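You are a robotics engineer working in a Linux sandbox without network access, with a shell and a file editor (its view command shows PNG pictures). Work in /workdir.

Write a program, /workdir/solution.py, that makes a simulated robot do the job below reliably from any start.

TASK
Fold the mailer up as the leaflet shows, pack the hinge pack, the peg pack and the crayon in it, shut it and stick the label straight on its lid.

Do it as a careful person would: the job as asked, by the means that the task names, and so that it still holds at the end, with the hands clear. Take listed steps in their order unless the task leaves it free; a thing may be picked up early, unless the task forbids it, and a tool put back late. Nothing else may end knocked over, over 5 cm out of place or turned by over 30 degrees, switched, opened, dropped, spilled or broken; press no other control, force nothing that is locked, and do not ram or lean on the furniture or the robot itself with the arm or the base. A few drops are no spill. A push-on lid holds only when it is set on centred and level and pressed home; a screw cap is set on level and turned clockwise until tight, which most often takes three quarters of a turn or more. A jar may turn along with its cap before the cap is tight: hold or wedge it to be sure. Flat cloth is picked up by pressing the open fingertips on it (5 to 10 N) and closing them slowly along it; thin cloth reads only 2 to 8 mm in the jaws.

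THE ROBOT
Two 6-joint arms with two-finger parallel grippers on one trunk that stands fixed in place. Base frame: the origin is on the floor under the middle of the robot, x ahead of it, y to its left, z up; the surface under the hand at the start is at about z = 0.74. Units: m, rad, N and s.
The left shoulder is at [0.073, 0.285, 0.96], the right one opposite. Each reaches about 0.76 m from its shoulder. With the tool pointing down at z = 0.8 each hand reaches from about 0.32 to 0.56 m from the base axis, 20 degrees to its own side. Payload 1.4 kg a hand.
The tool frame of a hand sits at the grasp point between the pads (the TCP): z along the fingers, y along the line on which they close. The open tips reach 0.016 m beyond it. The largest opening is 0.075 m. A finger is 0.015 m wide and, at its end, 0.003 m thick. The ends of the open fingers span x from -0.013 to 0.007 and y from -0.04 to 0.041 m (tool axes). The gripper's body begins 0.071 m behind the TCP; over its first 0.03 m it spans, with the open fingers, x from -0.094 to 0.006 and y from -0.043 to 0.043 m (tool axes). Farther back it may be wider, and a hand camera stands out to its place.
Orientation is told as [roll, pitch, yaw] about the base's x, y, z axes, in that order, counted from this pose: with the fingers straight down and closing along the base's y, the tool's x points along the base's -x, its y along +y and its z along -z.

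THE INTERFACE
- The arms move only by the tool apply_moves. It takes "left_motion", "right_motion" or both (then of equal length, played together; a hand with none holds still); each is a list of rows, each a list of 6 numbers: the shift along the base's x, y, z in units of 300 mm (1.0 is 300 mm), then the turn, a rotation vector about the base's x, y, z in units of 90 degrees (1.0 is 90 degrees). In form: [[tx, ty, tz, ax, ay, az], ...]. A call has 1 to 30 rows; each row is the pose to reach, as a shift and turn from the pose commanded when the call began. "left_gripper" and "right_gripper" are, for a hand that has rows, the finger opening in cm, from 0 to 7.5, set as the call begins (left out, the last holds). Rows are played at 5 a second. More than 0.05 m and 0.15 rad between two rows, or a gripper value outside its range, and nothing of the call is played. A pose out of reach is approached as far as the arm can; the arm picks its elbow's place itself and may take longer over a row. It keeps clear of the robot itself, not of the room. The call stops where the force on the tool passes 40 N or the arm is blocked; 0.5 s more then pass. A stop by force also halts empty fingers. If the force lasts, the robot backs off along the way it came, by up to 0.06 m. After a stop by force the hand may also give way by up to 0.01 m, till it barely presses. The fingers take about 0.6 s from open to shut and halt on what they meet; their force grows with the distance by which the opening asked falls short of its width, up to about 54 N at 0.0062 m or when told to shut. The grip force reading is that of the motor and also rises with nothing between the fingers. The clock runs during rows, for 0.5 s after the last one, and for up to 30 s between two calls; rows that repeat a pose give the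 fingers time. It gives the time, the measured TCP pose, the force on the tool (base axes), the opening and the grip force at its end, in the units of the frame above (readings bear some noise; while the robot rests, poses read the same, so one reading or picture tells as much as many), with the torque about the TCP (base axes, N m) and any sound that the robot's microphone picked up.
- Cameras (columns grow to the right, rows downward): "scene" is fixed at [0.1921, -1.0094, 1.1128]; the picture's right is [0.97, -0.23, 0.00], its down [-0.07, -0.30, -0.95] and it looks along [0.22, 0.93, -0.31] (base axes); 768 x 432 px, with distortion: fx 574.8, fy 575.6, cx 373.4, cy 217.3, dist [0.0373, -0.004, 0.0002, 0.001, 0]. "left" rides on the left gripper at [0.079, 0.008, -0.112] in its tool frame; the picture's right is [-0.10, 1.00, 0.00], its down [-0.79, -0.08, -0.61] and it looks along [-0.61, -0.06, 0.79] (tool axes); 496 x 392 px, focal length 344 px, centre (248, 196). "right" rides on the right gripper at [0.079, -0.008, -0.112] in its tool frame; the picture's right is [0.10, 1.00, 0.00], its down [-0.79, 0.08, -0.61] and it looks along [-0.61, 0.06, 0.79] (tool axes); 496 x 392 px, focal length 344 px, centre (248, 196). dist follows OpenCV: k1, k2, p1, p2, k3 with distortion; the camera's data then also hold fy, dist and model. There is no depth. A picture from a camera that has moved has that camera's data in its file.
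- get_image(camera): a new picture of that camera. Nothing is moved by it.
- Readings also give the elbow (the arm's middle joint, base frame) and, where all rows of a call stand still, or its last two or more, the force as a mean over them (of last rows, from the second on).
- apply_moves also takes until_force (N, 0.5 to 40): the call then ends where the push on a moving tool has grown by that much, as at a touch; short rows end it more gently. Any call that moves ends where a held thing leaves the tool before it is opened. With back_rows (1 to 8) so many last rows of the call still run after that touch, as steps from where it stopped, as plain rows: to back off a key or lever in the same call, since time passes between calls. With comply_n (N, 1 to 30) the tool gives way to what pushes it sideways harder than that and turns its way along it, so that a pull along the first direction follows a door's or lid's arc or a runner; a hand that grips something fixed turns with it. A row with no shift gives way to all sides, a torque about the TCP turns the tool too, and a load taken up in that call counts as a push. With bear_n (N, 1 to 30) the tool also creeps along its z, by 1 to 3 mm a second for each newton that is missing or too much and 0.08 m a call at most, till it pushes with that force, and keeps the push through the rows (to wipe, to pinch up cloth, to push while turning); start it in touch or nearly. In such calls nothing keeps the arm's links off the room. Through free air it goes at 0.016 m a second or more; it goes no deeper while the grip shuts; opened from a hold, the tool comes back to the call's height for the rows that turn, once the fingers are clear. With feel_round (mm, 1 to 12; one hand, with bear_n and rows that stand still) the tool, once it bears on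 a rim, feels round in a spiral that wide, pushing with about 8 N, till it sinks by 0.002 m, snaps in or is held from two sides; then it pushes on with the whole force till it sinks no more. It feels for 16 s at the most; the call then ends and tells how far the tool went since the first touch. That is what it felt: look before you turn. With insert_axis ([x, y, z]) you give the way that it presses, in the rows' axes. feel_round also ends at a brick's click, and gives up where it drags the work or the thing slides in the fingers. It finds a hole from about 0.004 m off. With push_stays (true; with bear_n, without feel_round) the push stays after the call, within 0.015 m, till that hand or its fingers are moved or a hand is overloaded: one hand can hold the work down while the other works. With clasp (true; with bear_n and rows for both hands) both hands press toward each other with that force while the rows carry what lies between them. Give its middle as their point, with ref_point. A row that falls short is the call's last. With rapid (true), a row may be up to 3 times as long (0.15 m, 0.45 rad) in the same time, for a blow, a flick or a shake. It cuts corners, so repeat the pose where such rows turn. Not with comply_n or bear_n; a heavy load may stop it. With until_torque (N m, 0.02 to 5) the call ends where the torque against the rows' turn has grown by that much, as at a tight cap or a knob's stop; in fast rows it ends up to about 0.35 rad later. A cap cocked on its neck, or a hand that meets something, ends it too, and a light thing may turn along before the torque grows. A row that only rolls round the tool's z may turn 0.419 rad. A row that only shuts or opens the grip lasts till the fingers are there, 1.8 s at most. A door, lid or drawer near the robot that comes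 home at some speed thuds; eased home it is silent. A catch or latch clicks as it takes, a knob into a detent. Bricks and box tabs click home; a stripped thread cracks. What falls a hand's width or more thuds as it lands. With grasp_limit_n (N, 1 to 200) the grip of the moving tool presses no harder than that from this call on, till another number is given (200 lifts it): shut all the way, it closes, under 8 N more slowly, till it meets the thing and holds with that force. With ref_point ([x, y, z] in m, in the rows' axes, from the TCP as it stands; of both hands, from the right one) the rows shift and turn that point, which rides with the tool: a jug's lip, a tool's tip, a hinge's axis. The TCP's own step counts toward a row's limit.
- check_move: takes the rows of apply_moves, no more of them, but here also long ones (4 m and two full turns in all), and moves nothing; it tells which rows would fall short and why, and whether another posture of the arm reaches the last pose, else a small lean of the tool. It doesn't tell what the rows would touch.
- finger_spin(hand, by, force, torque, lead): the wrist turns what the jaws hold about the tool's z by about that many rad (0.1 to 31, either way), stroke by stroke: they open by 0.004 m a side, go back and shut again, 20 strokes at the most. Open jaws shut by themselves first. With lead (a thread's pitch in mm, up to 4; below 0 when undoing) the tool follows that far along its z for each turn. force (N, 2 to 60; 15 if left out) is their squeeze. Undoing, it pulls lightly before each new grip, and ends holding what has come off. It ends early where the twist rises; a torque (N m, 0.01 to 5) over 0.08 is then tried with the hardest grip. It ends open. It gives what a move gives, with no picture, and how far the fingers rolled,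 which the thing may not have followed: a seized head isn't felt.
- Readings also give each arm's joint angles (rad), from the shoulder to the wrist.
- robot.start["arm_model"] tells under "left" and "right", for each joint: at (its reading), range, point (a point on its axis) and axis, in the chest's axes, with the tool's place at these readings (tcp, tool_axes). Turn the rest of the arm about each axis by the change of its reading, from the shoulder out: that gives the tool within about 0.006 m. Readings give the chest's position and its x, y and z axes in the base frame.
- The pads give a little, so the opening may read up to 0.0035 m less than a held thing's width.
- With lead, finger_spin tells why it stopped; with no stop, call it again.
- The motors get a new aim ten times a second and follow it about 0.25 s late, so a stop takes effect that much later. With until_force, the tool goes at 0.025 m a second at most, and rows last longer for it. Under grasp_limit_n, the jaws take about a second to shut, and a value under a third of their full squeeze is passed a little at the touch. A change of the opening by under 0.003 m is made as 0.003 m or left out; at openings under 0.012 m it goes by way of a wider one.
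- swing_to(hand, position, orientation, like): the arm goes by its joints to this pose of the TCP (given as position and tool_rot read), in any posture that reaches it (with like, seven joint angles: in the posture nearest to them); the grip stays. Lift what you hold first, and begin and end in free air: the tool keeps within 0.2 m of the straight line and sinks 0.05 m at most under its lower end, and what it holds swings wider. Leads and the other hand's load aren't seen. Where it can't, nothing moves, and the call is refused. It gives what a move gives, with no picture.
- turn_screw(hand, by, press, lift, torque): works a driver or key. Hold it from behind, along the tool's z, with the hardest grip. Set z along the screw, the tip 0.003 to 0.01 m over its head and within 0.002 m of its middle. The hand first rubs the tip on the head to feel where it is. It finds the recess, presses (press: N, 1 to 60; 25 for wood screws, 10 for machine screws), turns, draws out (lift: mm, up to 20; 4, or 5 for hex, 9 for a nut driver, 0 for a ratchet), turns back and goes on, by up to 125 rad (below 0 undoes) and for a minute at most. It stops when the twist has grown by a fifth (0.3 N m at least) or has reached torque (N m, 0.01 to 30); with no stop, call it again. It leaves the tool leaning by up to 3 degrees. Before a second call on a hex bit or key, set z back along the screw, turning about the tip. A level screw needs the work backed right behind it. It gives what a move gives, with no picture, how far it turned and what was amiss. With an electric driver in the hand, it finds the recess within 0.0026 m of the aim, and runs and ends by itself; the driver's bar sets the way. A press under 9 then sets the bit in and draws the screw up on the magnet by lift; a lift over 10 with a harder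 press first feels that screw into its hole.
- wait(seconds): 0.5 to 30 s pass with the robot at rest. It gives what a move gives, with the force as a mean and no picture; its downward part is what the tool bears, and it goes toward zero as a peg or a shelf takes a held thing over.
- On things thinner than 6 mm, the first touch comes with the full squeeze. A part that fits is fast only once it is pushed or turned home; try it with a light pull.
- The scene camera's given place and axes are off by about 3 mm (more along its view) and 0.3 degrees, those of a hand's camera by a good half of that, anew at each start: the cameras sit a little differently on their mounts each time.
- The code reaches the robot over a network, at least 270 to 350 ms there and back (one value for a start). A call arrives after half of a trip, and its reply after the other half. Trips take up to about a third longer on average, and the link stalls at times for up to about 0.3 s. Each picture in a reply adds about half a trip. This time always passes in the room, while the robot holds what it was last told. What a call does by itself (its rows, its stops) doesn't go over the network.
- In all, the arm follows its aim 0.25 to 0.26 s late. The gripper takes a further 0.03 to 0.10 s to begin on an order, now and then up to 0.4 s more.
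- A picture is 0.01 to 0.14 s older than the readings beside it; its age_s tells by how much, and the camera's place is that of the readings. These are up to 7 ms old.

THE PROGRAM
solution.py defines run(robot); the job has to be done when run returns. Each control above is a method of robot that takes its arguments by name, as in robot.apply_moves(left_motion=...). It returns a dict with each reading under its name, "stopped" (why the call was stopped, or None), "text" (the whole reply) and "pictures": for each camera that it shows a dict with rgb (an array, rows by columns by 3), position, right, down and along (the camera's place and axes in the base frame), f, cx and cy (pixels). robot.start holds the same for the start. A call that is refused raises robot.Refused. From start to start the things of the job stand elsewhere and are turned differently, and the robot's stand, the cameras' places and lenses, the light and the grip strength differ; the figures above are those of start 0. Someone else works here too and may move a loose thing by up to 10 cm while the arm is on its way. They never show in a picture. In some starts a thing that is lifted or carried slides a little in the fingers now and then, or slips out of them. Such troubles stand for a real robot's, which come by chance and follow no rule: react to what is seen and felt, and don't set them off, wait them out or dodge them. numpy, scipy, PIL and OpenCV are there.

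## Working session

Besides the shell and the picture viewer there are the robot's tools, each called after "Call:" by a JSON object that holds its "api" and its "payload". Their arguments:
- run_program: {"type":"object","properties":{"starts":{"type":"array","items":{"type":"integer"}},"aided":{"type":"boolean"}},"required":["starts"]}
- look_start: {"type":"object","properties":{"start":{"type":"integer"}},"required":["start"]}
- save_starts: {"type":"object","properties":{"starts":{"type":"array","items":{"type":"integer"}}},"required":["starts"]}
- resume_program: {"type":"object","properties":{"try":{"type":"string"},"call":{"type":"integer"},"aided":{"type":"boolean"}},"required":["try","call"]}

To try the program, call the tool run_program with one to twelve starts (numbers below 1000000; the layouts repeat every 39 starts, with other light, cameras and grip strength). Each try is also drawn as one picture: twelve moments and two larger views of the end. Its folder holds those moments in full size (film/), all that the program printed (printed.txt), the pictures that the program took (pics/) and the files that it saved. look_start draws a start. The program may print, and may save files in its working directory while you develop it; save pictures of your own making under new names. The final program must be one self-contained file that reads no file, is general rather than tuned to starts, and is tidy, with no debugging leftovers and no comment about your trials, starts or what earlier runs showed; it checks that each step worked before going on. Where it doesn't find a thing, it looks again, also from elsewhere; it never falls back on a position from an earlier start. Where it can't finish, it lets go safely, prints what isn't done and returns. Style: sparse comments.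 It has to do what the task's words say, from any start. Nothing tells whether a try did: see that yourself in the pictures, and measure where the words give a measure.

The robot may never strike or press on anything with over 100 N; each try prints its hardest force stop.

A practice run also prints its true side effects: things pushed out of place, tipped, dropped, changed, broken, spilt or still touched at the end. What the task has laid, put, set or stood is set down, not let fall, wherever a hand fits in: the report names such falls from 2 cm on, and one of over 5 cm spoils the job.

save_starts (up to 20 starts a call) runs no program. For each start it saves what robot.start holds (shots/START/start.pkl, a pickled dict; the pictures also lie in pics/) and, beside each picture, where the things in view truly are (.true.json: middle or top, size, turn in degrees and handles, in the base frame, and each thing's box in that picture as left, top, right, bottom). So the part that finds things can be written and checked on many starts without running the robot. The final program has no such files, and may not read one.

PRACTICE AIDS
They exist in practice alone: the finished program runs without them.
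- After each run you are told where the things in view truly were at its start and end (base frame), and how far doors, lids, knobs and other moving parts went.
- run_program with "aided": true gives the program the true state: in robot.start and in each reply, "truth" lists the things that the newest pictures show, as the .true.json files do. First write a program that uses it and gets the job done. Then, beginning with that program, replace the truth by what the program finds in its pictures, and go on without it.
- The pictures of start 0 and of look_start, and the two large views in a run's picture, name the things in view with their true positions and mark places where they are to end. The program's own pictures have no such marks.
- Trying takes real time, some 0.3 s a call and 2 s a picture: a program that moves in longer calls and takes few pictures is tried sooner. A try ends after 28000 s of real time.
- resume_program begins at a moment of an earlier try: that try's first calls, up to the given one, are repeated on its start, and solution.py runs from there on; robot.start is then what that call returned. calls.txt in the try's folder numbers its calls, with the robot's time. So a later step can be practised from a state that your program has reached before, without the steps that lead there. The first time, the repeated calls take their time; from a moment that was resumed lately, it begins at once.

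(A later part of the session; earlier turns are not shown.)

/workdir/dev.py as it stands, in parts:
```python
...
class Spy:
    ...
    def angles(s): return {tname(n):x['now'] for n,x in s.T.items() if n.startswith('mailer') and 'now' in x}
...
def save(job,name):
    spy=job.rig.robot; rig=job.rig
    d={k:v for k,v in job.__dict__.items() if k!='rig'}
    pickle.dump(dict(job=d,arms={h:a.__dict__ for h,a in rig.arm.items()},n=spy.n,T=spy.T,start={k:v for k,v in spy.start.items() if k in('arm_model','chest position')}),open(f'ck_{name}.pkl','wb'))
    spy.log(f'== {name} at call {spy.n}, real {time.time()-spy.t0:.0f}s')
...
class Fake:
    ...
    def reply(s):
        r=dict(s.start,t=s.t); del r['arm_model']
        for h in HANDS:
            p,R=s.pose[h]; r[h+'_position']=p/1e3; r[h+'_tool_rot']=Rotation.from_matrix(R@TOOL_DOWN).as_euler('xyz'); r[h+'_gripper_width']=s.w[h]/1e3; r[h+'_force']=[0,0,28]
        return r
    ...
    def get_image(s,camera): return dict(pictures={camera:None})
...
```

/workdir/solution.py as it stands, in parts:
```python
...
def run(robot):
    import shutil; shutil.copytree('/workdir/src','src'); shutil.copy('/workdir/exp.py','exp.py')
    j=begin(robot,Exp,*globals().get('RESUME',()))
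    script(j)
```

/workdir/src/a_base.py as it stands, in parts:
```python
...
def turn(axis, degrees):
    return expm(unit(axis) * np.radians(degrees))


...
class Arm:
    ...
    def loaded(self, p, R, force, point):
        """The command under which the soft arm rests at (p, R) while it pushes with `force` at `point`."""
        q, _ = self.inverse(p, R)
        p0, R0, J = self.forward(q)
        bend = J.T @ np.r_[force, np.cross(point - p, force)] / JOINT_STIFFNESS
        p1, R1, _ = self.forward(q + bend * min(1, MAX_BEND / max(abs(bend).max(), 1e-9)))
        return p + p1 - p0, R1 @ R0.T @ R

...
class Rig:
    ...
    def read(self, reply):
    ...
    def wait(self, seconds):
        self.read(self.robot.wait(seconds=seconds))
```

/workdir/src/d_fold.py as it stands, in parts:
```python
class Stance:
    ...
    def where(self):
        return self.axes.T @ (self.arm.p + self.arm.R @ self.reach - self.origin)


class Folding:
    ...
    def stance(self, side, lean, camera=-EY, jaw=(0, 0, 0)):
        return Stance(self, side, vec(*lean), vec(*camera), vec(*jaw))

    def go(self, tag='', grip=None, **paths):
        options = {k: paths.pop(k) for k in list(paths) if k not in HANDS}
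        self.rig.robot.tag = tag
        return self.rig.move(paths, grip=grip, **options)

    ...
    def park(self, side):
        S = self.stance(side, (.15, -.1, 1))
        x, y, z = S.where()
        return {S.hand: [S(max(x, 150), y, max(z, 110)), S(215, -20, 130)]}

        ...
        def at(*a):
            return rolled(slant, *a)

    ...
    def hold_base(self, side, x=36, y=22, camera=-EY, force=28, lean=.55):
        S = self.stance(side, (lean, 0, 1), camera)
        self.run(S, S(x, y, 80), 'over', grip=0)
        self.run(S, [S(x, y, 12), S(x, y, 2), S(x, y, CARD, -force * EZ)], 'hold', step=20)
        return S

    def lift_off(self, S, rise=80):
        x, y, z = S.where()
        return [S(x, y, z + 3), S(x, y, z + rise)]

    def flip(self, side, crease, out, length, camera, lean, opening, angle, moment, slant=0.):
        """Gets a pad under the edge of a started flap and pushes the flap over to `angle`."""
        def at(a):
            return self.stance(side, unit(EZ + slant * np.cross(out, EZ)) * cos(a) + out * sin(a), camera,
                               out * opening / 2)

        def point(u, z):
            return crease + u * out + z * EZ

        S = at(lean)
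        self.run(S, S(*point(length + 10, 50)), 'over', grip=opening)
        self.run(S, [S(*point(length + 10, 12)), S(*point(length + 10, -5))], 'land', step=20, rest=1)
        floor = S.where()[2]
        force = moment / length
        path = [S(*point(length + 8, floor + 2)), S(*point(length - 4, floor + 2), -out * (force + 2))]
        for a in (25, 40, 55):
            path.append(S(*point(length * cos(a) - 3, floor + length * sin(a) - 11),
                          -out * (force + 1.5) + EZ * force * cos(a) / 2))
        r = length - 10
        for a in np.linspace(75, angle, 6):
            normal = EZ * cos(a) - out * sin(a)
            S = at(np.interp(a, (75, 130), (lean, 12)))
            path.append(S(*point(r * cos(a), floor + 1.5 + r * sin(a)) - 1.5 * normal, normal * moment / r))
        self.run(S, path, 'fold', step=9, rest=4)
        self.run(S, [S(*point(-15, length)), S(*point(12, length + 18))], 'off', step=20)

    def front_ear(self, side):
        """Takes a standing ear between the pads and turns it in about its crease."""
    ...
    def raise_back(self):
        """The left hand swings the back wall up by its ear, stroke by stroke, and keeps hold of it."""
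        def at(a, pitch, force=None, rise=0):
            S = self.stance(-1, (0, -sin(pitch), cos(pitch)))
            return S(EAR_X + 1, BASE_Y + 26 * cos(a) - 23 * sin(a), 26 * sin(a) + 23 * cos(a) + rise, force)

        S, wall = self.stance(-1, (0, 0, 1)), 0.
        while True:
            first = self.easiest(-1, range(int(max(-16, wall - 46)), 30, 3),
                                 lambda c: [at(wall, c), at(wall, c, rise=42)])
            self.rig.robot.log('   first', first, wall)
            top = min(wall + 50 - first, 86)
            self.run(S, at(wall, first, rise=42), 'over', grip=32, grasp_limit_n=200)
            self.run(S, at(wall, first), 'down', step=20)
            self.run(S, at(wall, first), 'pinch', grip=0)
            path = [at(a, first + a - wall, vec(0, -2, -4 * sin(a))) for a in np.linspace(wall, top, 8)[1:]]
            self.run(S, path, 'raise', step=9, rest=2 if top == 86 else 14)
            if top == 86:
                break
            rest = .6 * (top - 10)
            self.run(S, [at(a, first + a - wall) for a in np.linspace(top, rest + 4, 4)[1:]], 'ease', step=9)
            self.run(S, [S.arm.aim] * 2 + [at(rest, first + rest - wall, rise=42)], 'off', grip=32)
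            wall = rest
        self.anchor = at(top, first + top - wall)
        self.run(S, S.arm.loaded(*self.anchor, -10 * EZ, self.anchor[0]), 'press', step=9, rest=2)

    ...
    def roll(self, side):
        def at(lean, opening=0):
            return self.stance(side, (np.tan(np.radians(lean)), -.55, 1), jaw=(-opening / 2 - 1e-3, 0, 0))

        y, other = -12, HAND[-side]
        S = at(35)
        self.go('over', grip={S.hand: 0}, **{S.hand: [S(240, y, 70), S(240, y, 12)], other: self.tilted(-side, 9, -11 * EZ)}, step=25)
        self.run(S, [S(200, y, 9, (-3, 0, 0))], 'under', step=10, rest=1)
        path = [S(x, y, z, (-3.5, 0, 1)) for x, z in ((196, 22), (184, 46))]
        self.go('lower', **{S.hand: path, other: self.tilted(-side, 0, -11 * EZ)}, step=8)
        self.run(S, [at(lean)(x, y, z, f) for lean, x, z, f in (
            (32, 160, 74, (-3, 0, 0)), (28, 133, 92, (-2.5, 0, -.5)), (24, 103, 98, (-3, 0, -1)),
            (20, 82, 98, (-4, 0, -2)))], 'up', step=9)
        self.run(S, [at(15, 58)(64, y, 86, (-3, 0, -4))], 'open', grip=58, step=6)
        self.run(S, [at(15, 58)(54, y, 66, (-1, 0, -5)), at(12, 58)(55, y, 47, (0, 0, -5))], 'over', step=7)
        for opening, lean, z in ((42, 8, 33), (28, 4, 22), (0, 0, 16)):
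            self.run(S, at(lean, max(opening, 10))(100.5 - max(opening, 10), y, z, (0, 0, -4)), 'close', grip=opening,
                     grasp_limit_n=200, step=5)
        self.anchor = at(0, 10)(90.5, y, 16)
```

Call:
{"api": "resume_program", "payload": {"try": "028_start25", "call": 99, "aided": true}}

```text
start 25: the program ran to its end; ended at 259 s after 10 calls; force stops 0; side effects: sp box left back ear is still touched; sp box right inner is still touched; picture: runs/029_start25/film.png
truly, at the start (base frame, m): mailer middle [0.401, -0.025, 0.741], turned -102.0 degrees; hinge pack middle [0.4, 0.317, 0.75], turned -66.0 degrees; mailer inside top [0.405, -0.026, 0.743], turned -102.0 degrees; peg pack middle [0.509, 0.283, 0.749], turned 38.0 degrees; crayon middle [0.332, -0.349, 0.749], turned -53.0 degrees; label middle [0.552, -0.335, 0.815], turned -100.0 degrees; mailer right wall top middle [0.368, -0.182, 0.741], turned to 0.0 degrees (shut 90.0, open 0.0); mailer right inner wall middle [0.361, -0.213, 0.741], turned to 0.0 degrees (shut 90.0, open 0.0); mailer left front ear middle [0.346, 0.108, 0.741], turned to -0.0 degrees (shut 90.0, open 0.0); mailer right outer wall middle [0.375, -0.15, 0.741], turned to -0.0 degrees (shut 90.0, open 0.0); mailer right back ear middle [0.456, -0.158, 0.741], turned to 0.0 degrees (shut 90.0, open 0.0); mailer right front ear middle [0.297, -0.124, 0.741], turned to -0.0 degrees (shut 90.0, open 0.0); mailer left outer wall middle [0.428, 0.099, 0.741], turned to -0.0 degrees (shut 90.0, open 0.0); mailer left wall top middle [0.435, 0.131, 0.741], turned to 0.0 degrees (shut 90.0, open 0.0); mailer front wall middle [0.32, -0.008, 0.741], turned to 0.0 degrees (shut 90.0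, open 0.0); mailer left inner wall middle [0.441, 0.162, 0.741], turned to 0.0 degrees (shut 90.0, open 0.0)
truly, at the end (base frame, m): mailer middle [0.385, 0.003, 0.741], turned -95.0 degrees; hinge pack middle [0.4, 0.317, 0.75], turned -66.0 degrees; crayon middle [0.332, -0.349, 0.749], turned -53.0 degrees; label middle [0.552, -0.335, 0.815], turned -100.0 degrees; mailer right inner wall middle [0.378, -0.081, 0.777], turned to 108.6 degrees (shut 90.0, open 0.0); mailer right outer wall middle [0.377, -0.095, 0.771], turned to 89.2 degrees (shut 90.0, open 0.0); mailer right front ear middle [0.342, -0.089, 0.773], turned to 89.3 degrees (shut 90.0, open 0.0); mailer right wall top middle [0.377, -0.093, 0.802], turned to 52.6 degrees (shut 90.0, open 0.0); mailer right back ear middle [0.412, -0.095, 0.773], turned to 89.3 degrees (shut 90.0, open 0.0); mailer left front ear middle [0.359, 0.103, 0.773], turned to 83.7 degrees (shut 90.0, open 0.0); mailer left outer wall middle [0.396, 0.13, 0.742], turned to 0.8 degrees (shut 90.0, open 0.0); mailer left wall top middle [0.399, 0.162, 0.742], turned to 0.1 degrees (shut 90.0, open 0.0); mailer left lid wing middle [0.467, 0.105, 0.851], turned to 0.1 degrees (shut 90.0, open 0.0); mailer back wall middle [0.444, -0.002, 0.77], turned to 80.5 degrees (shut 90.0, open 0.0); mailer front wall middle [0.327, 0.008, 0.77], turned to 80.5 degrees (shut 90.0, open 0.0); mailer left inner wall middle [0.402, 0.194, 0.743], turned to -0.0 degrees (shut 90.0, open 0.0)
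truly, parts that move: mailer right wall top turns from 90 (shut) to 0 (open) degrees: 0 at the start, -0.9 to 67.7 on the way, 52.6 at the end; mailer right inner wall turns from 90 (shut) to 0 (open) degrees: 0 at the start, -0.8 to 119.9 on the way, 108.6 at the end; mailer left front ear turns from 90 (shut) to 0 (open) degrees: -0 at the start, -0 to 83.9 on the way, 83.7 at the end; mailer right outer wall turns from 90 (shut) to 0 (open) degrees: -0 at the start, -0.8 to 92.7 on the way, 89.2 at the end; mailer right back ear turns from 90 (shut) to 0 (open) degrees: 0 at the start, 0 to 104.7 on the way, 89.3 at the end; mailer right front ear turns from 90 (shut) to 0 (open) degrees: -0 at the start, -0 to 102.4 on the way, 89.3 at the end; mailer left outer wall turns from 90 (shut) to 0 (open) degrees: -0 at the start, -0 to 8.1 on the way, 0.8 at the end; mailer left wall top turns from 90 (shut) to 0 (open) degrees: 0 at the start, 0 to 0.1 on the way, 0.1 at the end
t: 250.4
left_position: [0.418, 0.0953, 0.7746]
left_tool_rot: [0.042, -0.867, -0.108]
left_force: [0.1, 0.5, 8.0]
left_mean force: [-0.12, 0.88, 7.23]
left_wrist_torque: [-0.11, -0.5, 0.0]
left_gripper_width: 0.0021
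left_grasp_force: 58.2
left_joint angles: [0.658, 0.527, 0.0, 2.34, -0.496, 2.019, 0.386]
left_elbow: [0.181, 0.207, 1.1879]
right_position: [0.3658, -0.0986, 0.7722]
right_tool_rot: [-0.012, -0.501, -0.082]
right_force: [-1.3, -0.2, 21.7]
right_mean force: [-1.63, -0.74, 23.31]
right_wrist_torque: [-0.04, 0.2, -0.22]
right_gripper_width: 0.0083
right_grasp_force: 57.7
right_joint angles: [0.663, 0.471, 0.0, 2.176, 0.12, 1.913, 0.684]
right_elbow: [0.1698, -0.214, 1.195]
right joints allow a turn about the tool's z of: [1.396, -2.967]
chest position: [-0.0004, 0.0, 0.9599]
chest axes: [[1.0, 0.0, 0.0004], [0.0, 1.0, -0.0001], [-0.0004, 0.0001, 1.0]]
```

```bash
cd /workdir && ./lg 029 1 330
```

```text
/workdir/runs/029_start25
100 img right M385,3,-95 tR=60 iR=120 feL=84 oR=90 beR=90 feR=90 F=80 beL=92 B=80
101 img left M385,3,-95 tR=60 iR=120 feL=84 oR=90 beR=90 feR=90 F=80 beL?=92 B=80
102 push t247 R(101,-3,18) d(-16,22,20) F(0,-1,8) g8  M385,3,-95 tR=60 iR=120 feL=84 oR=90 beR=90 feR=90 F=80 beL?=92 B=80
103 push t248 R(101,-4,18) d(-29,39,34) F(0,-2,15) g8  M385,3,-95 tR=60 iR=120 feL=84 oR=90 beR=90 feR=90 F=81 beL?=92 B=80
104 push t250 R(103,-4,17) d(-40,55,44) F(0,-1,22) g8  M385,3,-95 tR=60 iR=120 feL=84 oR=90 beR=90 feR=90 F=81 beL?=92 B=80
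105 light t252 R(103,-4,15) d(-40,56,42) F(-0,0,18) g9  M385,3,-95 tR=60 iR=120 feL=84 oR=90 beR=90 feR=90 F=81 beL?=92 B=80
106 relax t255 R(101,-1,17) d(-2,3,2) F(-0,-0,2) g9  M386,3,-95 tR=60 iR=120 feL=84 oR=90 beR=90 feR=90 F=81 beL?=92 B=80
107 open t256 R(98,-1,17) d(-5,3,2) F(-1,-1,1) g16  M385,3,-95 tR=54 iR=116 feL=84 oR=90 beR=90 feR=90 F=81 beL?=92 B=80
108 open t258 R(98,-1,17) d(-5,2,2) F(-0,-0,1) g30  M385,3,-95 tR=53 iR=109 feL=84 oR=89 beR=89 feR=89 F=80 beL?=92 B=80
109 img right M385,3,-95 tR=53 iR=109 feL=84 oR=89 beR=89 feR=89 F=80 beL?=92 B=80
```

```bash
cd /workdir && cat > exp.py <<'E'
class Exp(Folding): pass
RESUME=('028_start25','right')
def script(j):
    r=j.rig.robot; r.get_image(camera='right'); r.get_image(camera='left')
    S=j.stance(1,(0,-.55,1)); x,y,z=S.where()
    def note(): r.log('    grasp',j.rig.reply['right_grasp_force'],S.arm.width)
    for g in (8,14):
        j.run(S,S(x,y,z),'open',grip=15,grasp_limit_n=200,rest=1)
        j.run(S,S(x,y,z+12),'up',rest=1)
        j.run(S,S(x,y,z+12),'light',grip=0,grasp_limit_n=g,rest=3); note()
        for f in (10,18,26):
            j.run(S,S(x,y,z+5,-f*EZ),'push',step=9,rest=2); note()
        j.run(S,S(x,y,S.where()[2]),'relax',step=15)
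    j.run(S,S.arm.aim,'open',grip=30,grasp_limit_n=200,rest=3)
    r.get_image(camera='right')
E
```

```text
(no output)
```

Call:
{"api": "resume_program", "payload": {"try": "028_start25", "call": 99, "aided": true}}

```text
start 25: the program ran to its end; ended at 276 s after 18 calls; force stops 0; side effects: sp box left back ear is still touched; sp box right inner is still touched; picture: runs/030_start25/film.png
truly, at the start (base frame, m): mailer middle [0.401, -0.025, 0.741], turned -102.0 degrees; hinge pack middle [0.4, 0.317, 0.75], turned -66.0 degrees; mailer inside top [0.405, -0.026, 0.743], turned -102.0 degrees; peg pack middle [0.509, 0.283, 0.749], turned 38.0 degrees; crayon middle [0.332, -0.349, 0.749], turned -53.0 degrees; label middle [0.552, -0.335, 0.815], turned -100.0 degrees; mailer right wall top middle [0.368, -0.182, 0.741], turned to 0.0 degrees (shut 90.0, open 0.0); mailer right inner wall middle [0.361, -0.213, 0.741], turned to 0.0 degrees (shut 90.0, open 0.0); mailer left front ear middle [0.346, 0.108, 0.741], turned to -0.0 degrees (shut 90.0, open 0.0); mailer right outer wall middle [0.375, -0.15, 0.741], turned to -0.0 degrees (shut 90.0, open 0.0); mailer right back ear middle [0.456, -0.158, 0.741], turned to 0.0 degrees (shut 90.0, open 0.0); mailer right front ear middle [0.297, -0.124, 0.741], turned to -0.0 degrees (shut 90.0, open 0.0); mailer left outer wall middle [0.428, 0.099, 0.741], turned to -0.0 degrees (shut 90.0, open 0.0); mailer left wall top middle [0.435, 0.131, 0.741], turned to 0.0 degrees (shut 90.0, open 0.0); mailer front wall middle [0.32, -0.008, 0.741], turned to 0.0 degrees (shut 90.0, open 0.0); mailer left inner wall middle [0.441, 0.162, 0.741], turned to 0.0 degrees (shut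 90.0, open 0.0)
truly, at the end (base frame, m): mailer middle [0.386, 0.002, 0.741], turned -94.0 degrees; hinge pack middle [0.4, 0.317, 0.75], turned -66.0 degrees; crayon middle [0.332, -0.349, 0.749], turned -53.0 degrees; label middle [0.552, -0.335, 0.815], turned -100.0 degrees; mailer right inner wall middle [0.38, -0.079, 0.779], turned to 103.8 degrees (shut 90.0, open 0.0); mailer right wall top middle [0.379, -0.095, 0.802], turned to 49.8 degrees (shut 90.0, open 0.0); mailer right outer wall middle [0.379, -0.097, 0.771], turned to 88.6 degrees (shut 90.0, open 0.0); mailer right front ear middle [0.344, -0.09, 0.773], turned to 89.2 degrees (shut 90.0, open 0.0); mailer right back ear middle [0.414, -0.095, 0.773], turned to 89.2 degrees (shut 90.0, open 0.0); mailer left front ear middle [0.359, 0.102, 0.773], turned to 83.7 degrees (shut 90.0, open 0.0); mailer left outer wall middle [0.396, 0.129, 0.742], turned to 0.8 degrees (shut 90.0, open 0.0); mailer left wall top middle [0.399, 0.162, 0.742], turned to 0.1 degrees (shut 90.0, open 0.0); mailer left lid wing middle [0.466, 0.105, 0.851], turned to 0.1 degrees (shut 90.0, open 0.0); mailer back wall middle [0.445, -0.002, 0.77], turned to 80.6 degrees (shut 90.0, open 0.0); mailer front wall middle [0.328, 0.007, 0.77], turned to 80.6 degrees (shut 90.0, open 0.0); mailer right lid wing middle [0.45, -0.111, 0.851], turned to 0.1 degrees (shut 90.0, open 0.0)
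truly, parts that move: mailer right wall top turns from 90 (shut) to 0 (open) degrees: 0 at the start, 0 to 60.3 on the way, 49.8 at the end; mailer right inner wall turns from 90 (shut) to 0 (open) degrees: 0 at the start, 0 to 121.3 on the way, 103.8 at the end; mailer left front ear turns from 90 (shut) to 0 (open) degrees: -0 at the start, -0 to 83.7 on the way, 83.7 at the end; mailer right outer wall turns from 90 (shut) to 0 (open) degrees: -0 at the start, -0 to 90.5 on the way, 88.6 at the end; mailer right back ear turns from 90 (shut) to 0 (open) degrees: 0 at the start, 0 to 89.9 on the way, 89.2 at the end; mailer right front ear turns from 90 (shut) to 0 (open) degrees: -0 at the start, -0 to 90 on the way, 89.2 at the end; mailer left outer wall turns from 90 (shut) to 0 (open) degrees: -0 at the start, -0 to 0.8 on the way, 0.8 at the end; mailer left wall top turns from 90 (shut) to 0 (open) degrees: 0 at the start, 0 to 0.1 on the way, 0.1 at the end
```

```bash
cd /workdir && ./lg 030 1 330
```

```text
/workdir/runs/030_start25
100 img right M385,3,-95 tR=60 iR=120 feL=84 oR=90 beR=90 feR=90 F=80 beL?=92 B=80
101 img left M385,3,-95 tR=60 iR=120 feL=84 oR=90 beR=90 feR=90 F=80 beL?=92 B=80
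102 open t246 R(97,-3,20) d(-2,-1,2) F(0,-0,-1) g15  M385,3,-95 tR=53 iR=118 feL=84 oR=90 beR=90 feR=90 F=80 beL?=92 B=80
103 up t248 R(98,-4,26) d(-2,-1,-5) F(-2,1,-2) g15  M385,3,-95t1 tR=52 iR=118 feL=84 oR=90 beR=90 feR=90 F=80 beL?=92 B=80
104 light t250 R(99,-4,26) d(-1,-1,-5) F(0,0,1) g10  M385,3,-95 tR=56 iR=121 feL=84 oR=90 beR=90 feR=90 F=80 beL?=92 B=80
    grasp 7.1 9.9
105 push t253 R(101,-6,19) d(-19,24,20) F(-0,1,6) g8  M385,3,-95 tR=59 iR=121 feL=84 oR=90 beR=90 feR=90 F=80 beL?=92 B=80
    grasp 30.9 8.3
106 push t255 R(103,-7,18) d(-36,47,37) F(0,0,16) g8  M385,3,-95 tR=59 iR=120 feL=84 oR=90 beR=90 feR=90 F=81 beL?=92 B=80
    grasp 31.3 8.3
107 push t257 R(107,-10,14) d(-50,67,46) F(1,-1,25) g8  M385,3,-95 tR=59 iR=120 feL=84 oR=90 beR=90 feR=90 F=81 beL?=92 B=80
    grasp 31.3 8.3
108 relax t259 R(101,-4,19) d(1,-1,5) F(3,-3,6) g8  M385,3,-95 tR=59 iR=120 feL=84 oR=90 beR=90 feR=90 F=81 beL?=92 B=80
109 open t260 R(98,-4,20) d(-2,-1,1) F(-1,-1,0) g16  M386,3,-95 tR=54 iR=116 feL=84 oR=90 beR=90 feR=90 F=81 beL?=92 B=80
110 up t262 R(98,-4,27) d(-2,-1,-4) F(-1,1,-2) g15  M386,2,-95 tR=53 iR=117 feL=84 oR=90 beR=90 feR=90 F=81 beL?=92 B=80
111 light t264 R(100,-5,27) d(0,-2,-4) F(-0,1,1) g8  M386,3,-95 tR=58 iR=121 feL=84 oR=90 beR=90 feR=90 F=81 beL?=92 B=80
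    grasp 30.6 8.3
112 push t267 R(102,-6,24) d(-19,25,26) F(0,-2,14) g8  M386,3,-95 tR=59 iR=121 feL=84 oR=90 beR=90 feR=90 F=81 beL?=92 B=81
    grasp 31.4 8.3
113 push t269 R(103,-6,24) d(-36,48,43) F(1,-3,21) g8  M386,3,-95 tR=59 iR=120 feL=84 oR=90 beR=90 feR=90 F=81 beL?=92 B=81
    grasp 30.8 8.3
114 push t271 R(108,-10,18) d(-48,68,51) F(2,-3,27) g8  M386,3,-95 tR=60 iR=120 feL=84 oR=90 beR=90 feR=90 F=81 beL?=92 B=81
    grasp 31.4 8.3
115 relax t273 R(102,-3,25) d(2,-0,7) F(1,-0,1) g8  M386,2,-95 tR=60 iR=120 feL=84 oR=90 beR=90 feR=90 F=81 beL?=92 B=81
116 open t275 R(97,-1,25) d(-3,2,7) F(-0,-2,1) g30  M386,2,-94 tR=50 iR=104 feL=84 oR=89 beR=89 feR=89 F=81 beL?=92 B=81
117 img right M386,2,-94 tR=50 iR=104 feL=84 oR=89 beR=89 feR=89 F=81 beL?=92 B=81
```

```bash
cd /workdir && cat > exp.py <<'E'
class Exp(Folding): pass
RESUME=('028_start25','right')
def script(j):
    r=j.rig.robot; r.get_image(camera='right'); r.get_image(camera='left')
    S=j.stance(1,(0,-.55,1)); x,y,z=S.where()
    def note(): r.log('    grasp',j.rig.reply['right_grasp_force'],S.arm.width)
    for g in (9,8):
        j.run(S,S(x,y,z),'open',grip=16,grasp_limit_n=200,rest=1)
        j.run(S,S(x,y,z+16),'up',rest=1)
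        j.run(S,S(x,y,z+16),'light',grip=g,rest=3); note()
        for f in (10,18,26):
            j.run(S,S(x,y,z+5,-f*EZ),'push',step=9,rest=2); note()
        j.run(S,S(x,y,S.where()[2]),'relax',step=15)
    j.run(S,S.arm.aim,'open',grip=30,grasp_limit_n=200,rest=3)
    r.get_image(camera='right')
E
```

```text
(no output)
```

Call:
{"api": "resume_program", "payload": {"try": "028_start25", "call": 99, "aided": true}}

```text
start 25: the program ran to its end; ended at 275 s after 18 calls; force stops 0; side effects: sp box left back ear is still touched; sp box right inner is still touched; picture: runs/031_start25/film.png
truly, at the start (base frame, m): mailer middle [0.401, -0.025, 0.741], turned -102.0 degrees; hinge pack middle [0.4, 0.317, 0.75], turned -66.0 degrees; mailer inside top [0.405, -0.026, 0.743], turned -102.0 degrees; peg pack middle [0.509, 0.283, 0.749], turned 38.0 degrees; crayon middle [0.332, -0.349, 0.749], turned -53.0 degrees; label middle [0.552, -0.335, 0.815], turned -100.0 degrees; mailer right wall top middle [0.368, -0.182, 0.741], turned to 0.0 degrees (shut 90.0, open 0.0); mailer right inner wall middle [0.361, -0.213, 0.741], turned to 0.0 degrees (shut 90.0, open 0.0); mailer left front ear middle [0.346, 0.108, 0.741], turned to -0.0 degrees (shut 90.0, open 0.0); mailer right outer wall middle [0.375, -0.15, 0.741], turned to -0.0 degrees (shut 90.0, open 0.0); mailer right back ear middle [0.456, -0.158, 0.741], turned to 0.0 degrees (shut 90.0, open 0.0); mailer right front ear middle [0.297, -0.124, 0.741], turned to -0.0 degrees (shut 90.0, open 0.0); mailer left outer wall middle [0.428, 0.099, 0.741], turned to -0.0 degrees (shut 90.0, open 0.0); mailer left wall top middle [0.435, 0.131, 0.741], turned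 to 0.0 degrees (shut 90.0, open 0.0); mailer front wall middle [0.32, -0.008, 0.741], turned to 0.0 degrees (shut 90.0, open 0.0); mailer left inner wall middle [0.441, 0.162, 0.741], turned to 0.0 degrees (shut 90.0, open 0.0)
truly, at the end (base frame, m): mailer middle [0.388, 0.002, 0.742], turned -94.0 degrees; hinge pack middle [0.4, 0.317, 0.75], turned -66.0 degrees; crayon middle [0.332, -0.349, 0.749], turned -53.0 degrees; label middle [0.552, -0.335, 0.815], turned -100.0 degrees; mailer right inner wall middle [0.382, -0.08, 0.778], turned to 105.1 degrees (shut 90.0, open 0.0); mailer right outer wall middle [0.381, -0.096, 0.771], turned to 88.8 degrees (shut 90.0, open 0.0); mailer right wall top middle [0.381, -0.094, 0.802], turned to 50.5 degrees (shut 90.0, open 0.0); mailer right front ear middle [0.346, -0.09, 0.773], turned to 89.2 degrees (shut 90.0, open 0.0); mailer right back ear middle [0.416, -0.095, 0.773], turned to 89.2 degrees (shut 90.0, open 0.0); mailer left front ear middle [0.359, 0.102, 0.773], turned to 83.7 degrees (shut 90.0, open 0.0); mailer left outer wall middle [0.397, 0.13, 0.742], turned to 0.8 degrees (shut 90.0, open 0.0); mailer left wall top middle [0.399, 0.162, 0.743], turned to 0.1 degrees (shut 90.0, open 0.0); mailer left lid wing middle [0.467, 0.105, 0.851], turned to 0.1 degrees (shut 90.0, open 0.0); mailer back wall middle [0.446, -0.002, 0.771], turned to 80.5 degrees (shut 90.0, open 0.0); mailer front wall middle [0.329, 0.006, 0.77], turned to 80.6 degrees (shut 90.0, open 0.0); mailer left inner wall middle [0.401, 0.193, 0.743], turned to -0.0 degrees (shut 90.0, open 0.0)
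truly, parts that move: mailer right wall top turns from 90 (shut) to 0 (open) degrees: 0 at the start, 0 to 60.3 on the way, 50.5 at the end; mailer right inner wall turns from 90 (shut) to 0 (open) degrees: 0 at the start, 0 to 122.3 on the way, 105.1 at the end; mailer left front ear turns from 90 (shut) to 0 (open) degrees: -0 at the start, -0 to 83.7 on the way, 83.7 at the end; mailer right outer wall turns from 90 (shut) to 0 (open) degrees: -0 at the start, -0 to 90.5 on the way, 88.8 at the end; mailer right back ear turns from 90 (shut) to 0 (open) degrees: 0 at the start, 0 to 89.9 on the way, 89.2 at the end; mailer right front ear turns from 90 (shut) to 0 (open) degrees: -0 at the start, -0 to 89.9 on the way, 89.2 at the end; mailer left outer wall turns from 90 (shut) to 0 (open) degrees: -0 at the start, -0 to 0.8 on the way, 0.8 at the end; mailer left wall top turns from 90 (shut) to 0 (open) degrees: 0 at the start, 0 to 0.1 on the way, 0.1 at the end
```

```bash
cd /workdir && ./lg 031 1 330
```

```text
/workdir/runs/031_start25
100 img right M385,3,-95 tR=60 iR=120 feL=84 oR=90 beR=90 feR=90 F=80 beL?=92 B=80
101 img left M385,3,-95 tR=60 iR=120 feL=84 oR=90 beR=90 feR=90 F=80 beL?=92 B=80
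102 open t246 R(97,-4,21) d(-3,-1,2) F(1,-1,-0) g16  M385,3,-95 tR=52 iR=117 feL=84 oR=90 beR=90 feR=90 F=80 beL?=92 B=80
103 up t248 R(97,-5,30) d(-3,-2,-5) F(-1,0,-2) g16  M385,3,-95t1 tR=51 iR=116 feL=84 oR=90 beR=90 feR=90 F=80 beL?=92 B=80
104 light t249 R(100,-5,30) d(0,-2,-5) F(-2,3,-5) g8  M385,3,-95t1 tR=57 iR=122 feL=84 oR=90 beR=90 feR=90 F=80 beL?=92 B=80
    grasp 54.5 8.1
105 push t252 R(102,-6,27) d(-19,25,28) F(1,-1,13) g8  M385,3,-95 tR=58 iR=122 feL=84 oR=90 beR=90 feR=90 F=80 beL?=92 B=80
    grasp 53.8 8.1
106 push t254 R(103,-6,26) d(-35,47,44) F(1,-2,24) g8  M385,3,-95 tR=58 iR=121 feL=84 oR=90 beR=90 feR=90 F=80 beL?=92 B=80
    grasp 54.4 8.1
107 push t256 R(108,-10,21) d(-49,67,54) F(2,-4,30) g8  M385,3,-95 tR=58 iR=121 feL=84 oR=90 beR=90 feR=90 F=81 beL?=92 B=80
    grasp 54.3 8.1
108 relax t258 R(101,-4,27) d(1,-1,6) F(2,-4,8) g8  M385,3,-95 tR=58 iR=121 feL=84 oR=90 beR=90 feR=90 F=81 beL?=92 B=80
109 open t260 R(98,-2,23) d(-2,1,4) F(-0,-0,1) g16  M385,3,-95 tR=54 iR=114 feL=84 oR=90 beR=90 feR=90 F=80 beL?=92 B=80
110 up t261 R(98,-3,31) d(-2,-0,-3) F(-1,1,-1) g16  M386,2,-95 tR=52 iR=113 feL=84 oR=90 beR=89 feR=89 F=80 beL?=92 B=80
111 light t263 R(100,-1,31) d(-0,1,-4) F(-1,1,-0) g8 stopped in row 4 (right hand): the held thing left the tool; the commanded pose is now the stopped in row 4 (right hand): the held thing left the tool; the commanded pose is now the measured one M389,3,-95t1 tR=57 iR=122 feL=84 oR=90 beR=90 feR=90 F=80 beL?=92 B=80
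    grasp 46.4 8.1
112 push t265 R(102,-3,27) d(-19,28,29) F(-2,1,-1) g8 stopped in row 4 (right hand): the held thing left the tool; the commanded pose is now the stopped in row 4 (right hand): the held thing left the tool; the commanded pose is now the measured one M388,2,-94 tR=57 iR=122 feL=84 oR=90 beR=90 feR=90 F=81 beL?=92 B=80
    grasp 48.0 8.1
113 push t268 R(103,-5,25) d(-36,49,44) F(2,-2,23) g8  M387,2,-94 tR=58 iR=121 feL=84 oR=90 beR=90 feR=90 F=81 beL?=92 B=81
    grasp 47.3 8.1
114 push t270 R(107,-7,21) d(-49,70,54) F(3,-5,32) g8  M387,2,-94 tR=59 iR=121 feL=84 oR=90 beR=90 feR=90 F=81 beL?=92 B=81
    grasp 48.0 8.1
115 relax t273 R(100,-3,27) d(0,-0,6) F(0,-1,5) g8  M388,2,-94 tR=59 iR=121 feL=84 oR=90 beR=90 feR=90 F=81 beL?=92 B=81
116 open t275 R(98,-1,25) d(-2,2,5) F(-0,-0,1) g30  M388,2,-94 tR=50 iR=105 feL=84 oR=89 beR=89 feR=89 F=81 beL?=92 B=80
117 img right M388,2,-94 tR=50 iR=105 feL=84 oR=89 beR=89 feR=89 F=81 beL?=92 B=80
```

```bash
cd /workdir
python - <<'E'
s=open('src/d_fold.py').read()
a=s.index("        self.run(S, [at(15, 58)(64, y, 86"); b=len(s)
s=s[:a]+'''        def on_flap(a, reach, opening, lean, moment=190):
            along, normal = vec(-sin(a), 0, cos(a)), vec(-cos(a), 0, -sin(a))
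            hinge = vec(BASE_X, y, 59.6) + 6.7 * vec(-sin(min(a, 90)), 0, cos(min(a, 90)))
            return at(lean, opening)(*hinge + reach * along - 1.5 * normal, normal * moment / (reach + 5) + along)

        self.run(S, on_flap(45, 22, 46, 15, 140), 'open', grip=46, step=6)
        for a in (70, 90, 105):
            self.run(S, on_flap(a, 17, 46, 10), 'over', step=7)
        for a, reach, opening in ((125, 26, 40), (145, 32, 30), (162, 38, 22)):
            self.run(S, at(4, opening)(91 - reach * sin(a), y, 59 + reach * cos(a), (0, 0, -5)), 'close', grip=opening, step=5)
        self.run(S, at(0, 10)(90.5, y, 16, (0, 0, -4)), 'close', grip=0, step=5)
        self.anchor = at(0, 10)(90.5, y, 16)
'''
s=s.replace("rest = .6 * (top - 10)","rest = .55 * (top - 11.5)")
open('src/d_fold.py','w').write(s)
E
cat > exp.py <<'E'
class Exp(Folding): pass
RESUME=('028_start25','raised')
def script(j):
    r=j.rig.robot; r.get_image(camera='scene'); j.R,j.t=r.box()
    A=j.rig.arm['left']; Q=turn(j.R@EX,88-r.angles()['back']); c=j.t+j.R@vec(0,BASE_Y,1.5)
    j.anchor=(c+Q@(j.anchor[0]-c),Q@j.anchor[1])
    j.go('more',left=A.loaded(*j.anchor,-10*EZ,j.anchor[0]),step=6,rest=2); j.R,j.t=r.box()
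    save(j,'raised')
    j.roll(1); r.get_image(camera='right')
    save(j,'right')
    S=j.stance(1,(0,-.55,1))
    j.run(S,S.arm.aim,'open',grip=30,grasp_limit_n=200,rest=3)
E
```

```text
(no output)
```

Call:
{"api": "resume_program", "payload": {"try": "028_start25", "call": 89, "aided": true}}

```text
start 25: the program ran to its end; ended at 253 s after 16 calls; force stops 0; side effects: sp box left back ear is still touched; sp box right inner is still touched; picture: runs/032_start25/film.png
truly, at the start (base frame, m): mailer middle [0.401, -0.025, 0.741], turned -102.0 degrees; hinge pack middle [0.4, 0.317, 0.75], turned -66.0 degrees; mailer inside top [0.405, -0.026, 0.743], turned -102.0 degrees; peg pack middle [0.509, 0.283, 0.749], turned 38.0 degrees; crayon middle [0.332, -0.349, 0.749], turned -53.0 degrees; label middle [0.552, -0.335, 0.815], turned -100.0 degrees; mailer right wall top middle [0.368, -0.182, 0.741], turned to 0.0 degrees (shut 90.0, open 0.0); mailer right inner wall middle [0.361, -0.213, 0.741], turned to 0.0 degrees (shut 90.0, open 0.0); mailer left front ear middle [0.346, 0.108, 0.741], turned to -0.0 degrees (shut 90.0, open 0.0); mailer right outer wall middle [0.375, -0.15, 0.741], turned to -0.0 degrees (shut 90.0, open 0.0); mailer right back ear middle [0.456, -0.158, 0.741], turned to 0.0 degrees (shut 90.0, open 0.0); mailer right front ear middle [0.297, -0.124, 0.741], turned to -0.0 degrees (shut 90.0, open 0.0); mailer left outer wall middle [0.428, 0.099, 0.741], turned to -0.0 degrees (shut 90.0, open 0.0); mailer left wall top middle [0.435, 0.131, 0.741], turned to 0.0 degrees (shut 90.0, open 0.0); mailer front wall middle [0.32, -0.008, 0.741], turned to 0.0 degrees (shut 90.0, open 0.0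); mailer left inner wall middle [0.441, 0.162, 0.741], turned to 0.0 degrees (shut 90.0, open 0.0)
truly, at the end (base frame, m): mailer middle [0.389, 0.0, 0.741], turned -90.0 degrees; crayon middle [0.332, -0.349, 0.749], turned -53.0 degrees; label middle [0.552, -0.335, 0.815], turned -100.0 degrees; mailer right front ear middle [0.353, -0.095, 0.773], turned to 89.3 degrees (shut 90.0, open 0.0); mailer left back ear middle [0.421, 0.096, 0.77], turned to 87.9 degrees (shut 90.0, open 0.0); mailer right outer wall middle [0.388, -0.098, 0.771], turned to 89.2 degrees (shut 90.0, open 0.0); mailer right inner wall middle [0.388, -0.085, 0.775], turned to 102.8 degrees (shut 90.0, open 0.0); mailer right wall top middle [0.388, -0.096, 0.801], turned to 63.1 degrees (shut 90.0, open 0.0); mailer left outer wall middle [0.39, 0.128, 0.742], turned to 0.8 degrees (shut 90.0, open 0.0); mailer left front ear middle [0.354, 0.099, 0.773], turned to 81.2 degrees (shut 90.0, open 0.0); mailer right back ear middle [0.42, -0.095, 0.77], turned to 89.4 degrees (shut 90.0, open 0.0); mailer left wall top middle [0.39, 0.16, 0.742], turned to 0.1 degrees (shut 90.0, open 0.0); mailer left lid wing middle [0.449, 0.108, 0.852], turned to 0.1 degrees (shut 90.0, open 0.0); mailer front wall middle [0.33, 0.001, 0.77], turned to 80.2 degrees (shut 90.0, open 0.0); mailer left inner wall middle [0.39, 0.192, 0.743], turned to -0.0 degrees (shut 90.0, open 0.0); mailer back wall middle [0.444, 0.0, 0.771], turned to 87.4 degrees (shut 90.0, open 0.0)
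truly, parts that move: mailer right wall top turns from 90 (shut) to 0 (open) degrees: 0 at the start, -1.1 to 75 on the way, 63.1 at the end; mailer right inner wall turns from 90 (shut) to 0 (open) degrees: 0 at the start, -1 to 113 on the way, 102.8 at the end; mailer left front ear turns from 90 (shut) to 0 (open) degrees: -0 at the start, -0 to 83.9 on the way, 81.2 at the end; mailer right outer wall turns from 90 (shut) to 0 (open) degrees: -0 at the start, -1.2 to 90.4 on the way, 89.2 at the end; mailer right back ear turns from 90 (shut) to 0 (open) degrees: 0 at the start, 0 to 89.5 on the way, 89.4 at the end; mailer right front ear turns from 90 (shut) to 0 (open) degrees: -0 at the start, -0 to 92.5 on the way, 89.3 at the end; mailer left outer wall turns from 90 (shut) to 0 (open) degrees: -0 at the start, -0 to 8.1 on the way, 0.8 at the end; mailer left wall top turns from 90 (shut) to 0 (open) degrees: 0 at the start, 0 to 0.1 on the way, 0.1 at the end
```

```bash
cd /workdir && ./lg 032 1 330
```

```text
/workdir/runs/032_start25
90 img scene M386,-5,-93 feL=84 beR=87 feR=84 F=78 beL=90 B=79
91 more t225 L(-96,33,19) d(21,37,39) F(0,2,6) g2  M386,-4,-93t1 feL=84 beR=87 feR=84 F=78 beL=90 B=87
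== raised at call 91, real 6s
92 over t228 L(-103,31,18) d(21,43,45) F(1,2,7) g2 R(239,-12,13) d(-1,-0,1) F(-1,-0,2) g0  M388,-2,-91t8 feL=81 beR?=87 feR?=84 oL=8 F=79 beL=88 B=88
93 under t231 R(207,-11,7) d(16,3,-5) F(6,0,1) g0  M388,0,-91t8 feL=81 beR?=87 feR?=84 oL=8 F?=79 beL=88 B=88
94 lower t233 L(-103,31,19) d(17,39,43) F(-2,0,11) g2 R(178,-12,48) d(5,0,-5) F(1,1,-1) g0  M389,1,-91 tR=11 iR=10 feL=81 oR=30 beR?=87 feR=84 F?=79 beL=88 B?=88
95 up t237 R(78,-16,97) d(10,-0,-3) F(1,1,0) g0  M389,1,-91 tR=16 iR=13 feL=81 oR=90 beR?=87 feR=90 F?=79 beL=88 B?=88
96 open t239 R(81,-12,83) d(-7,6,9) F(1,1,4) g46  M389,1,-91 tR=38 iR=13 feL=81 oR=90 beR?=87 feR=91 F?=79 beL=88 B?=88
97 over t241 R(86,-16,62) d(-14,17,15) F(0,1,3) g46  M389,1,-91 tR=62 iR=14 feL=81 oR=90 beR=90 feR=92 F?=79 beL=88 B?=88
98 over t243 R(92,-17,50) d(-24,23,19) F(-1,-0,4) g46  M389,1,-91 tR=75 iR=25 feL=81 oR=86 beR=89 feR=89 F?=79 beL=88 B?=88
99 over t244 R(95,-17,45) d(-33,26,21) F(-3,-0,3) g47  M389,1,-91 tR=75 iR=36 feL=81 oR=86 beR=89 feR=88 F?=79 beL=88 B?=88
100 close t246 R(89,-17,37) d(-14,10,9) F(-0,-0,2) g40  M389,0,-91 tR=70 iR=60 feL=81 oR=87 beR=89 feR=89 F?=79 beL=88 B?=88
101 close t248 R(88,-16,28) d(-12,11,11) F(0,-1,3) g30  M389,0,-91 tR=68 iR=77 feL=81 oR=88 beR=89 feR=89 F?=79 beL=88 B?=88
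102 close t249 R(93,-15,22) d(-9,12,14) F(-0,-1,6) g20  M389,1,-91 tR=65 iR=97 feL=81 oR=89 beR=89 feR=89 F?=79 beL=88 B?=88
103 close t250 R(97,-15,20) d(-7,8,15) F(4,-4,9) g9  M389,1,-91 tR=67 iR=113 feL=81 oR=90 beR=90 feR=90 F?=79 beL=88 B?=88
104 img right M389,1,-91 tR=67 iR=113 feL=81 oR=90 beR=90 feR=90 F=80 beL=88 B?=88
== right at call 104, real 86s
105 open t253 R(97,-18,12) d(-6,6,6) F(-1,0,1) g30  M389,0,-90 tR=63 iR=103 feL=81 oR=89 beR=89 feR=89 F=80 beL=88 B?=88
```

```bash
cd /workdir && python - <<'E'
s=open('src/d_fold.py').read()
s=s.replace("opening, angle, moment, slant=0.):","opening, angle, moment, slant=0., dwell=0):")
s=s.replace("""        self.run(S, path, 'fold', step=9, rest=4)
        self.run(S, [S(*point(-15""","""        self.run(S, path, 'fold', step=9, rest=4)
        if dwell:
            self.rig.wait(dwell)
        self.run(S, [S(*point(-15""")
s=s.replace("top = min(wall + 50 - first, 86)","top = min(wall + 51 - first, 89.5)").replace("rest=2 if top == 86 else 14","rest=2 if top > 85 else 14").replace("if top == 86:","if top > 85:")
open('src/d_fold.py','w').write(s)
E
cat > exp.py <<'E'
class Exp(Folding):
    def sync(s,*cams):
        for c in cams: s.rig.robot.get_image(camera=c)
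        s.R,s.t=s.rig.robot.box()
RESUME=('022_start25','thumbs')
def script(j):
    j.sync('scene'); r=j.rig.robot
    H=j.hold_base(-1)
    j.flip(1,vec(50,-BASE_Y,0),-EY,WALL,EX,14,50,152,330,-.4,15); j.sync('scene'); j.angles['front']=88
    j.front_ear(1); j.angles['front ear',1]=88
    j.flip(1,vec(EAR_X,78,0),EX,EAR,-EY,22,40,160,90,.15); j.sync('scene'); j.angles['back ear',1]=88
    j.run(H,j.lift_off(H)); j.go('park',**j.park(-1))
    H=j.hold_base(1,26,14)
    j.front_ear(-1); j.angles['front ear',-1]=88
    j.flip(-1,vec(EAR_X,78,0),EX,EAR,-EY,22,40,160,90,.15); j.sync('scene'); j.angles['back ear',-1]=88
    save(j,'ears')
    j.run(H,j.lift_off(H,60)); H=j.hold_base(1,10,-2,EX,24,.8)
    j.raise_back(); j.angles['back']=86
    j.run(H,j.lift_off(H,70)); j.sync('scene')
    A=j.rig.arm['left']; Q=turn(j.R@EX,88.5-r.angles()['back']); c=j.t+j.R@vec(0,BASE_Y,1.5)
    j.anchor=(c+Q@(j.anchor[0]-c),Q@j.anchor[1])
    j.go('more',left=A.loaded(*j.anchor,-10*EZ,j.anchor[0]),step=6,rest=2); j.sync()
    save(j,'raised')
    j.roll(1); j.sync('right')
    save(j,'right')
    S=j.stance(1,(0,-.55,1))
    j.run(S,S.arm.aim,'open',grip=30,grasp_limit_n=200,rest=3)
_m=Rig.move
def move(s,*a,**k):
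    if not _m(s,*a,**k): raise SystemExit('fell short')
    return True
Rig.move=move
E
```

```text
(no output)
```

Call:
{"api": "resume_program", "payload": {"try": "022_start25", "call": 27, "aided": true}}

```text
start 25: the program ran to its end; ended at 281 s after 80 calls; force stops 0; side effects: sp box left back ear is still touched; sp box right inner is still touched; picture: runs/033_start25/film.png
truly, at the start (base frame, m): mailer middle [0.401, -0.025, 0.741], turned -102.0 degrees; hinge pack middle [0.4, 0.317, 0.75], turned -66.0 degrees; mailer inside top [0.405, -0.026, 0.743], turned -102.0 degrees; peg pack middle [0.509, 0.283, 0.749], turned 38.0 degrees; crayon middle [0.332, -0.349, 0.749], turned -53.0 degrees; label middle [0.552, -0.335, 0.815], turned -100.0 degrees; mailer right wall top middle [0.368, -0.182, 0.741], turned to 0.0 degrees (shut 90.0, open 0.0); mailer right inner wall middle [0.361, -0.213, 0.741], turned to 0.0 degrees (shut 90.0, open 0.0); mailer left front ear middle [0.346, 0.108, 0.741], turned to -0.0 degrees (shut 90.0, open 0.0); mailer right outer wall middle [0.375, -0.15, 0.741], turned to -0.0 degrees (shut 90.0, open 0.0); mailer right back ear middle [0.456, -0.158, 0.741], turned to 0.0 degrees (shut 90.0, open 0.0); mailer right front ear middle [0.297, -0.124, 0.741], turned to -0.0 degrees (shut 90.0, open 0.0); mailer left outer wall middle [0.428, 0.099, 0.741], turned to -0.0 degrees (shut 90.0, open 0.0); mailer left wall top middle [0.435, 0.131, 0.741], turned to 0.0 degrees (shut 90.0, open 0.0); mailer front wall middle [0.32, -0.008, 0.741], turned to 0.0 degrees (shut 90.0, open 0.0); mailer left inner wall middle [0.441, 0.162, 0.741], turned to 0.0 degrees (shut 90.0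, open 0.0)
truly, at the end (base frame, m): mailer middle [0.382, 0.004, 0.741], turned -95.0 degrees; hinge pack middle [0.4, 0.317, 0.75], turned -66.0 degrees; mailer inside top [0.386, 0.004, 0.743], turned -95.0 degrees; peg pack middle [0.509, 0.283, 0.749], turned 38.0 degrees; crayon middle [0.332, -0.349, 0.749], turned -53.0 degrees; label middle [0.552, -0.335, 0.815], turned -100.0 degrees; mailer right outer wall middle [0.374, -0.094, 0.771], turned to 89.2 degrees (shut 90.0, open 0.0); mailer right inner wall middle [0.375, -0.083, 0.774], turned to 99.4 degrees (shut 90.0, open 0.0); mailer left back ear middle [0.421, 0.095, 0.769], turned to 93.0 degrees (shut 90.0, open 0.0); mailer right front ear middle [0.34, -0.087, 0.772], turned to 89.3 degrees (shut 90.0, open 0.0); mailer right wall top middle [0.374, -0.091, 0.801], turned to 70.9 degrees (shut 90.0, open 0.0); mailer left front ear middle [0.357, 0.104, 0.772], turned to 83.7 degrees (shut 90.0, open 0.0); mailer left outer wall middle [0.394, 0.131, 0.742], turned to 0.7 degrees (shut 90.0, open 0.0); mailer left lid wing middle [0.448, 0.107, 0.853], turned to 0.1 degrees (shut 90.0, open 0.0); mailer left wall top middle [0.397, 0.164, 0.742], turned to 0.1 degrees (shut 90.0, open 0.0); mailer back wall middle [0.437, -0.001, 0.771], turned to 89.3 degrees (shut 90.0, open 0.0)
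truly, parts that move: mailer right wall top turns from 90 (shut) to 0 (open) degrees: 0 at the start, -1.6 to 83.8 on the way, 70.9 at the end; mailer right inner wall turns from 90 (shut) to 0 (open) degrees: 0 at the start, -1.6 to 109.2 on the way, 99.4 at the end; mailer left front ear turns from 90 (shut) to 0 (open) degrees: -0 at the start, -19.4 to 151 on the way, 83.7 at the end; mailer right outer wall turns from 90 (shut) to 0 (open) degrees: -0 at the start, -1 to 90.4 on the way, 89.2 at the end; mailer right back ear turns from 90 (shut) to 0 (open) degrees: 0 at the start, 0 to 162.2 on the way, 89.4 at the end; mailer right front ear turns from 90 (shut) to 0 (open) degrees: -0 at the start, -19.4 to 151.2 on the way, 89.3 at the end; mailer left outer wall turns from 90 (shut) to 0 (open) degrees: -0 at the start, -0 to 8 on the way, 0.7 at the end; mailer left wall top turns from 90 (shut) to 0 (open) degrees: 0 at the start, 0 to 0.1 on the way, 0.1 at the end
```

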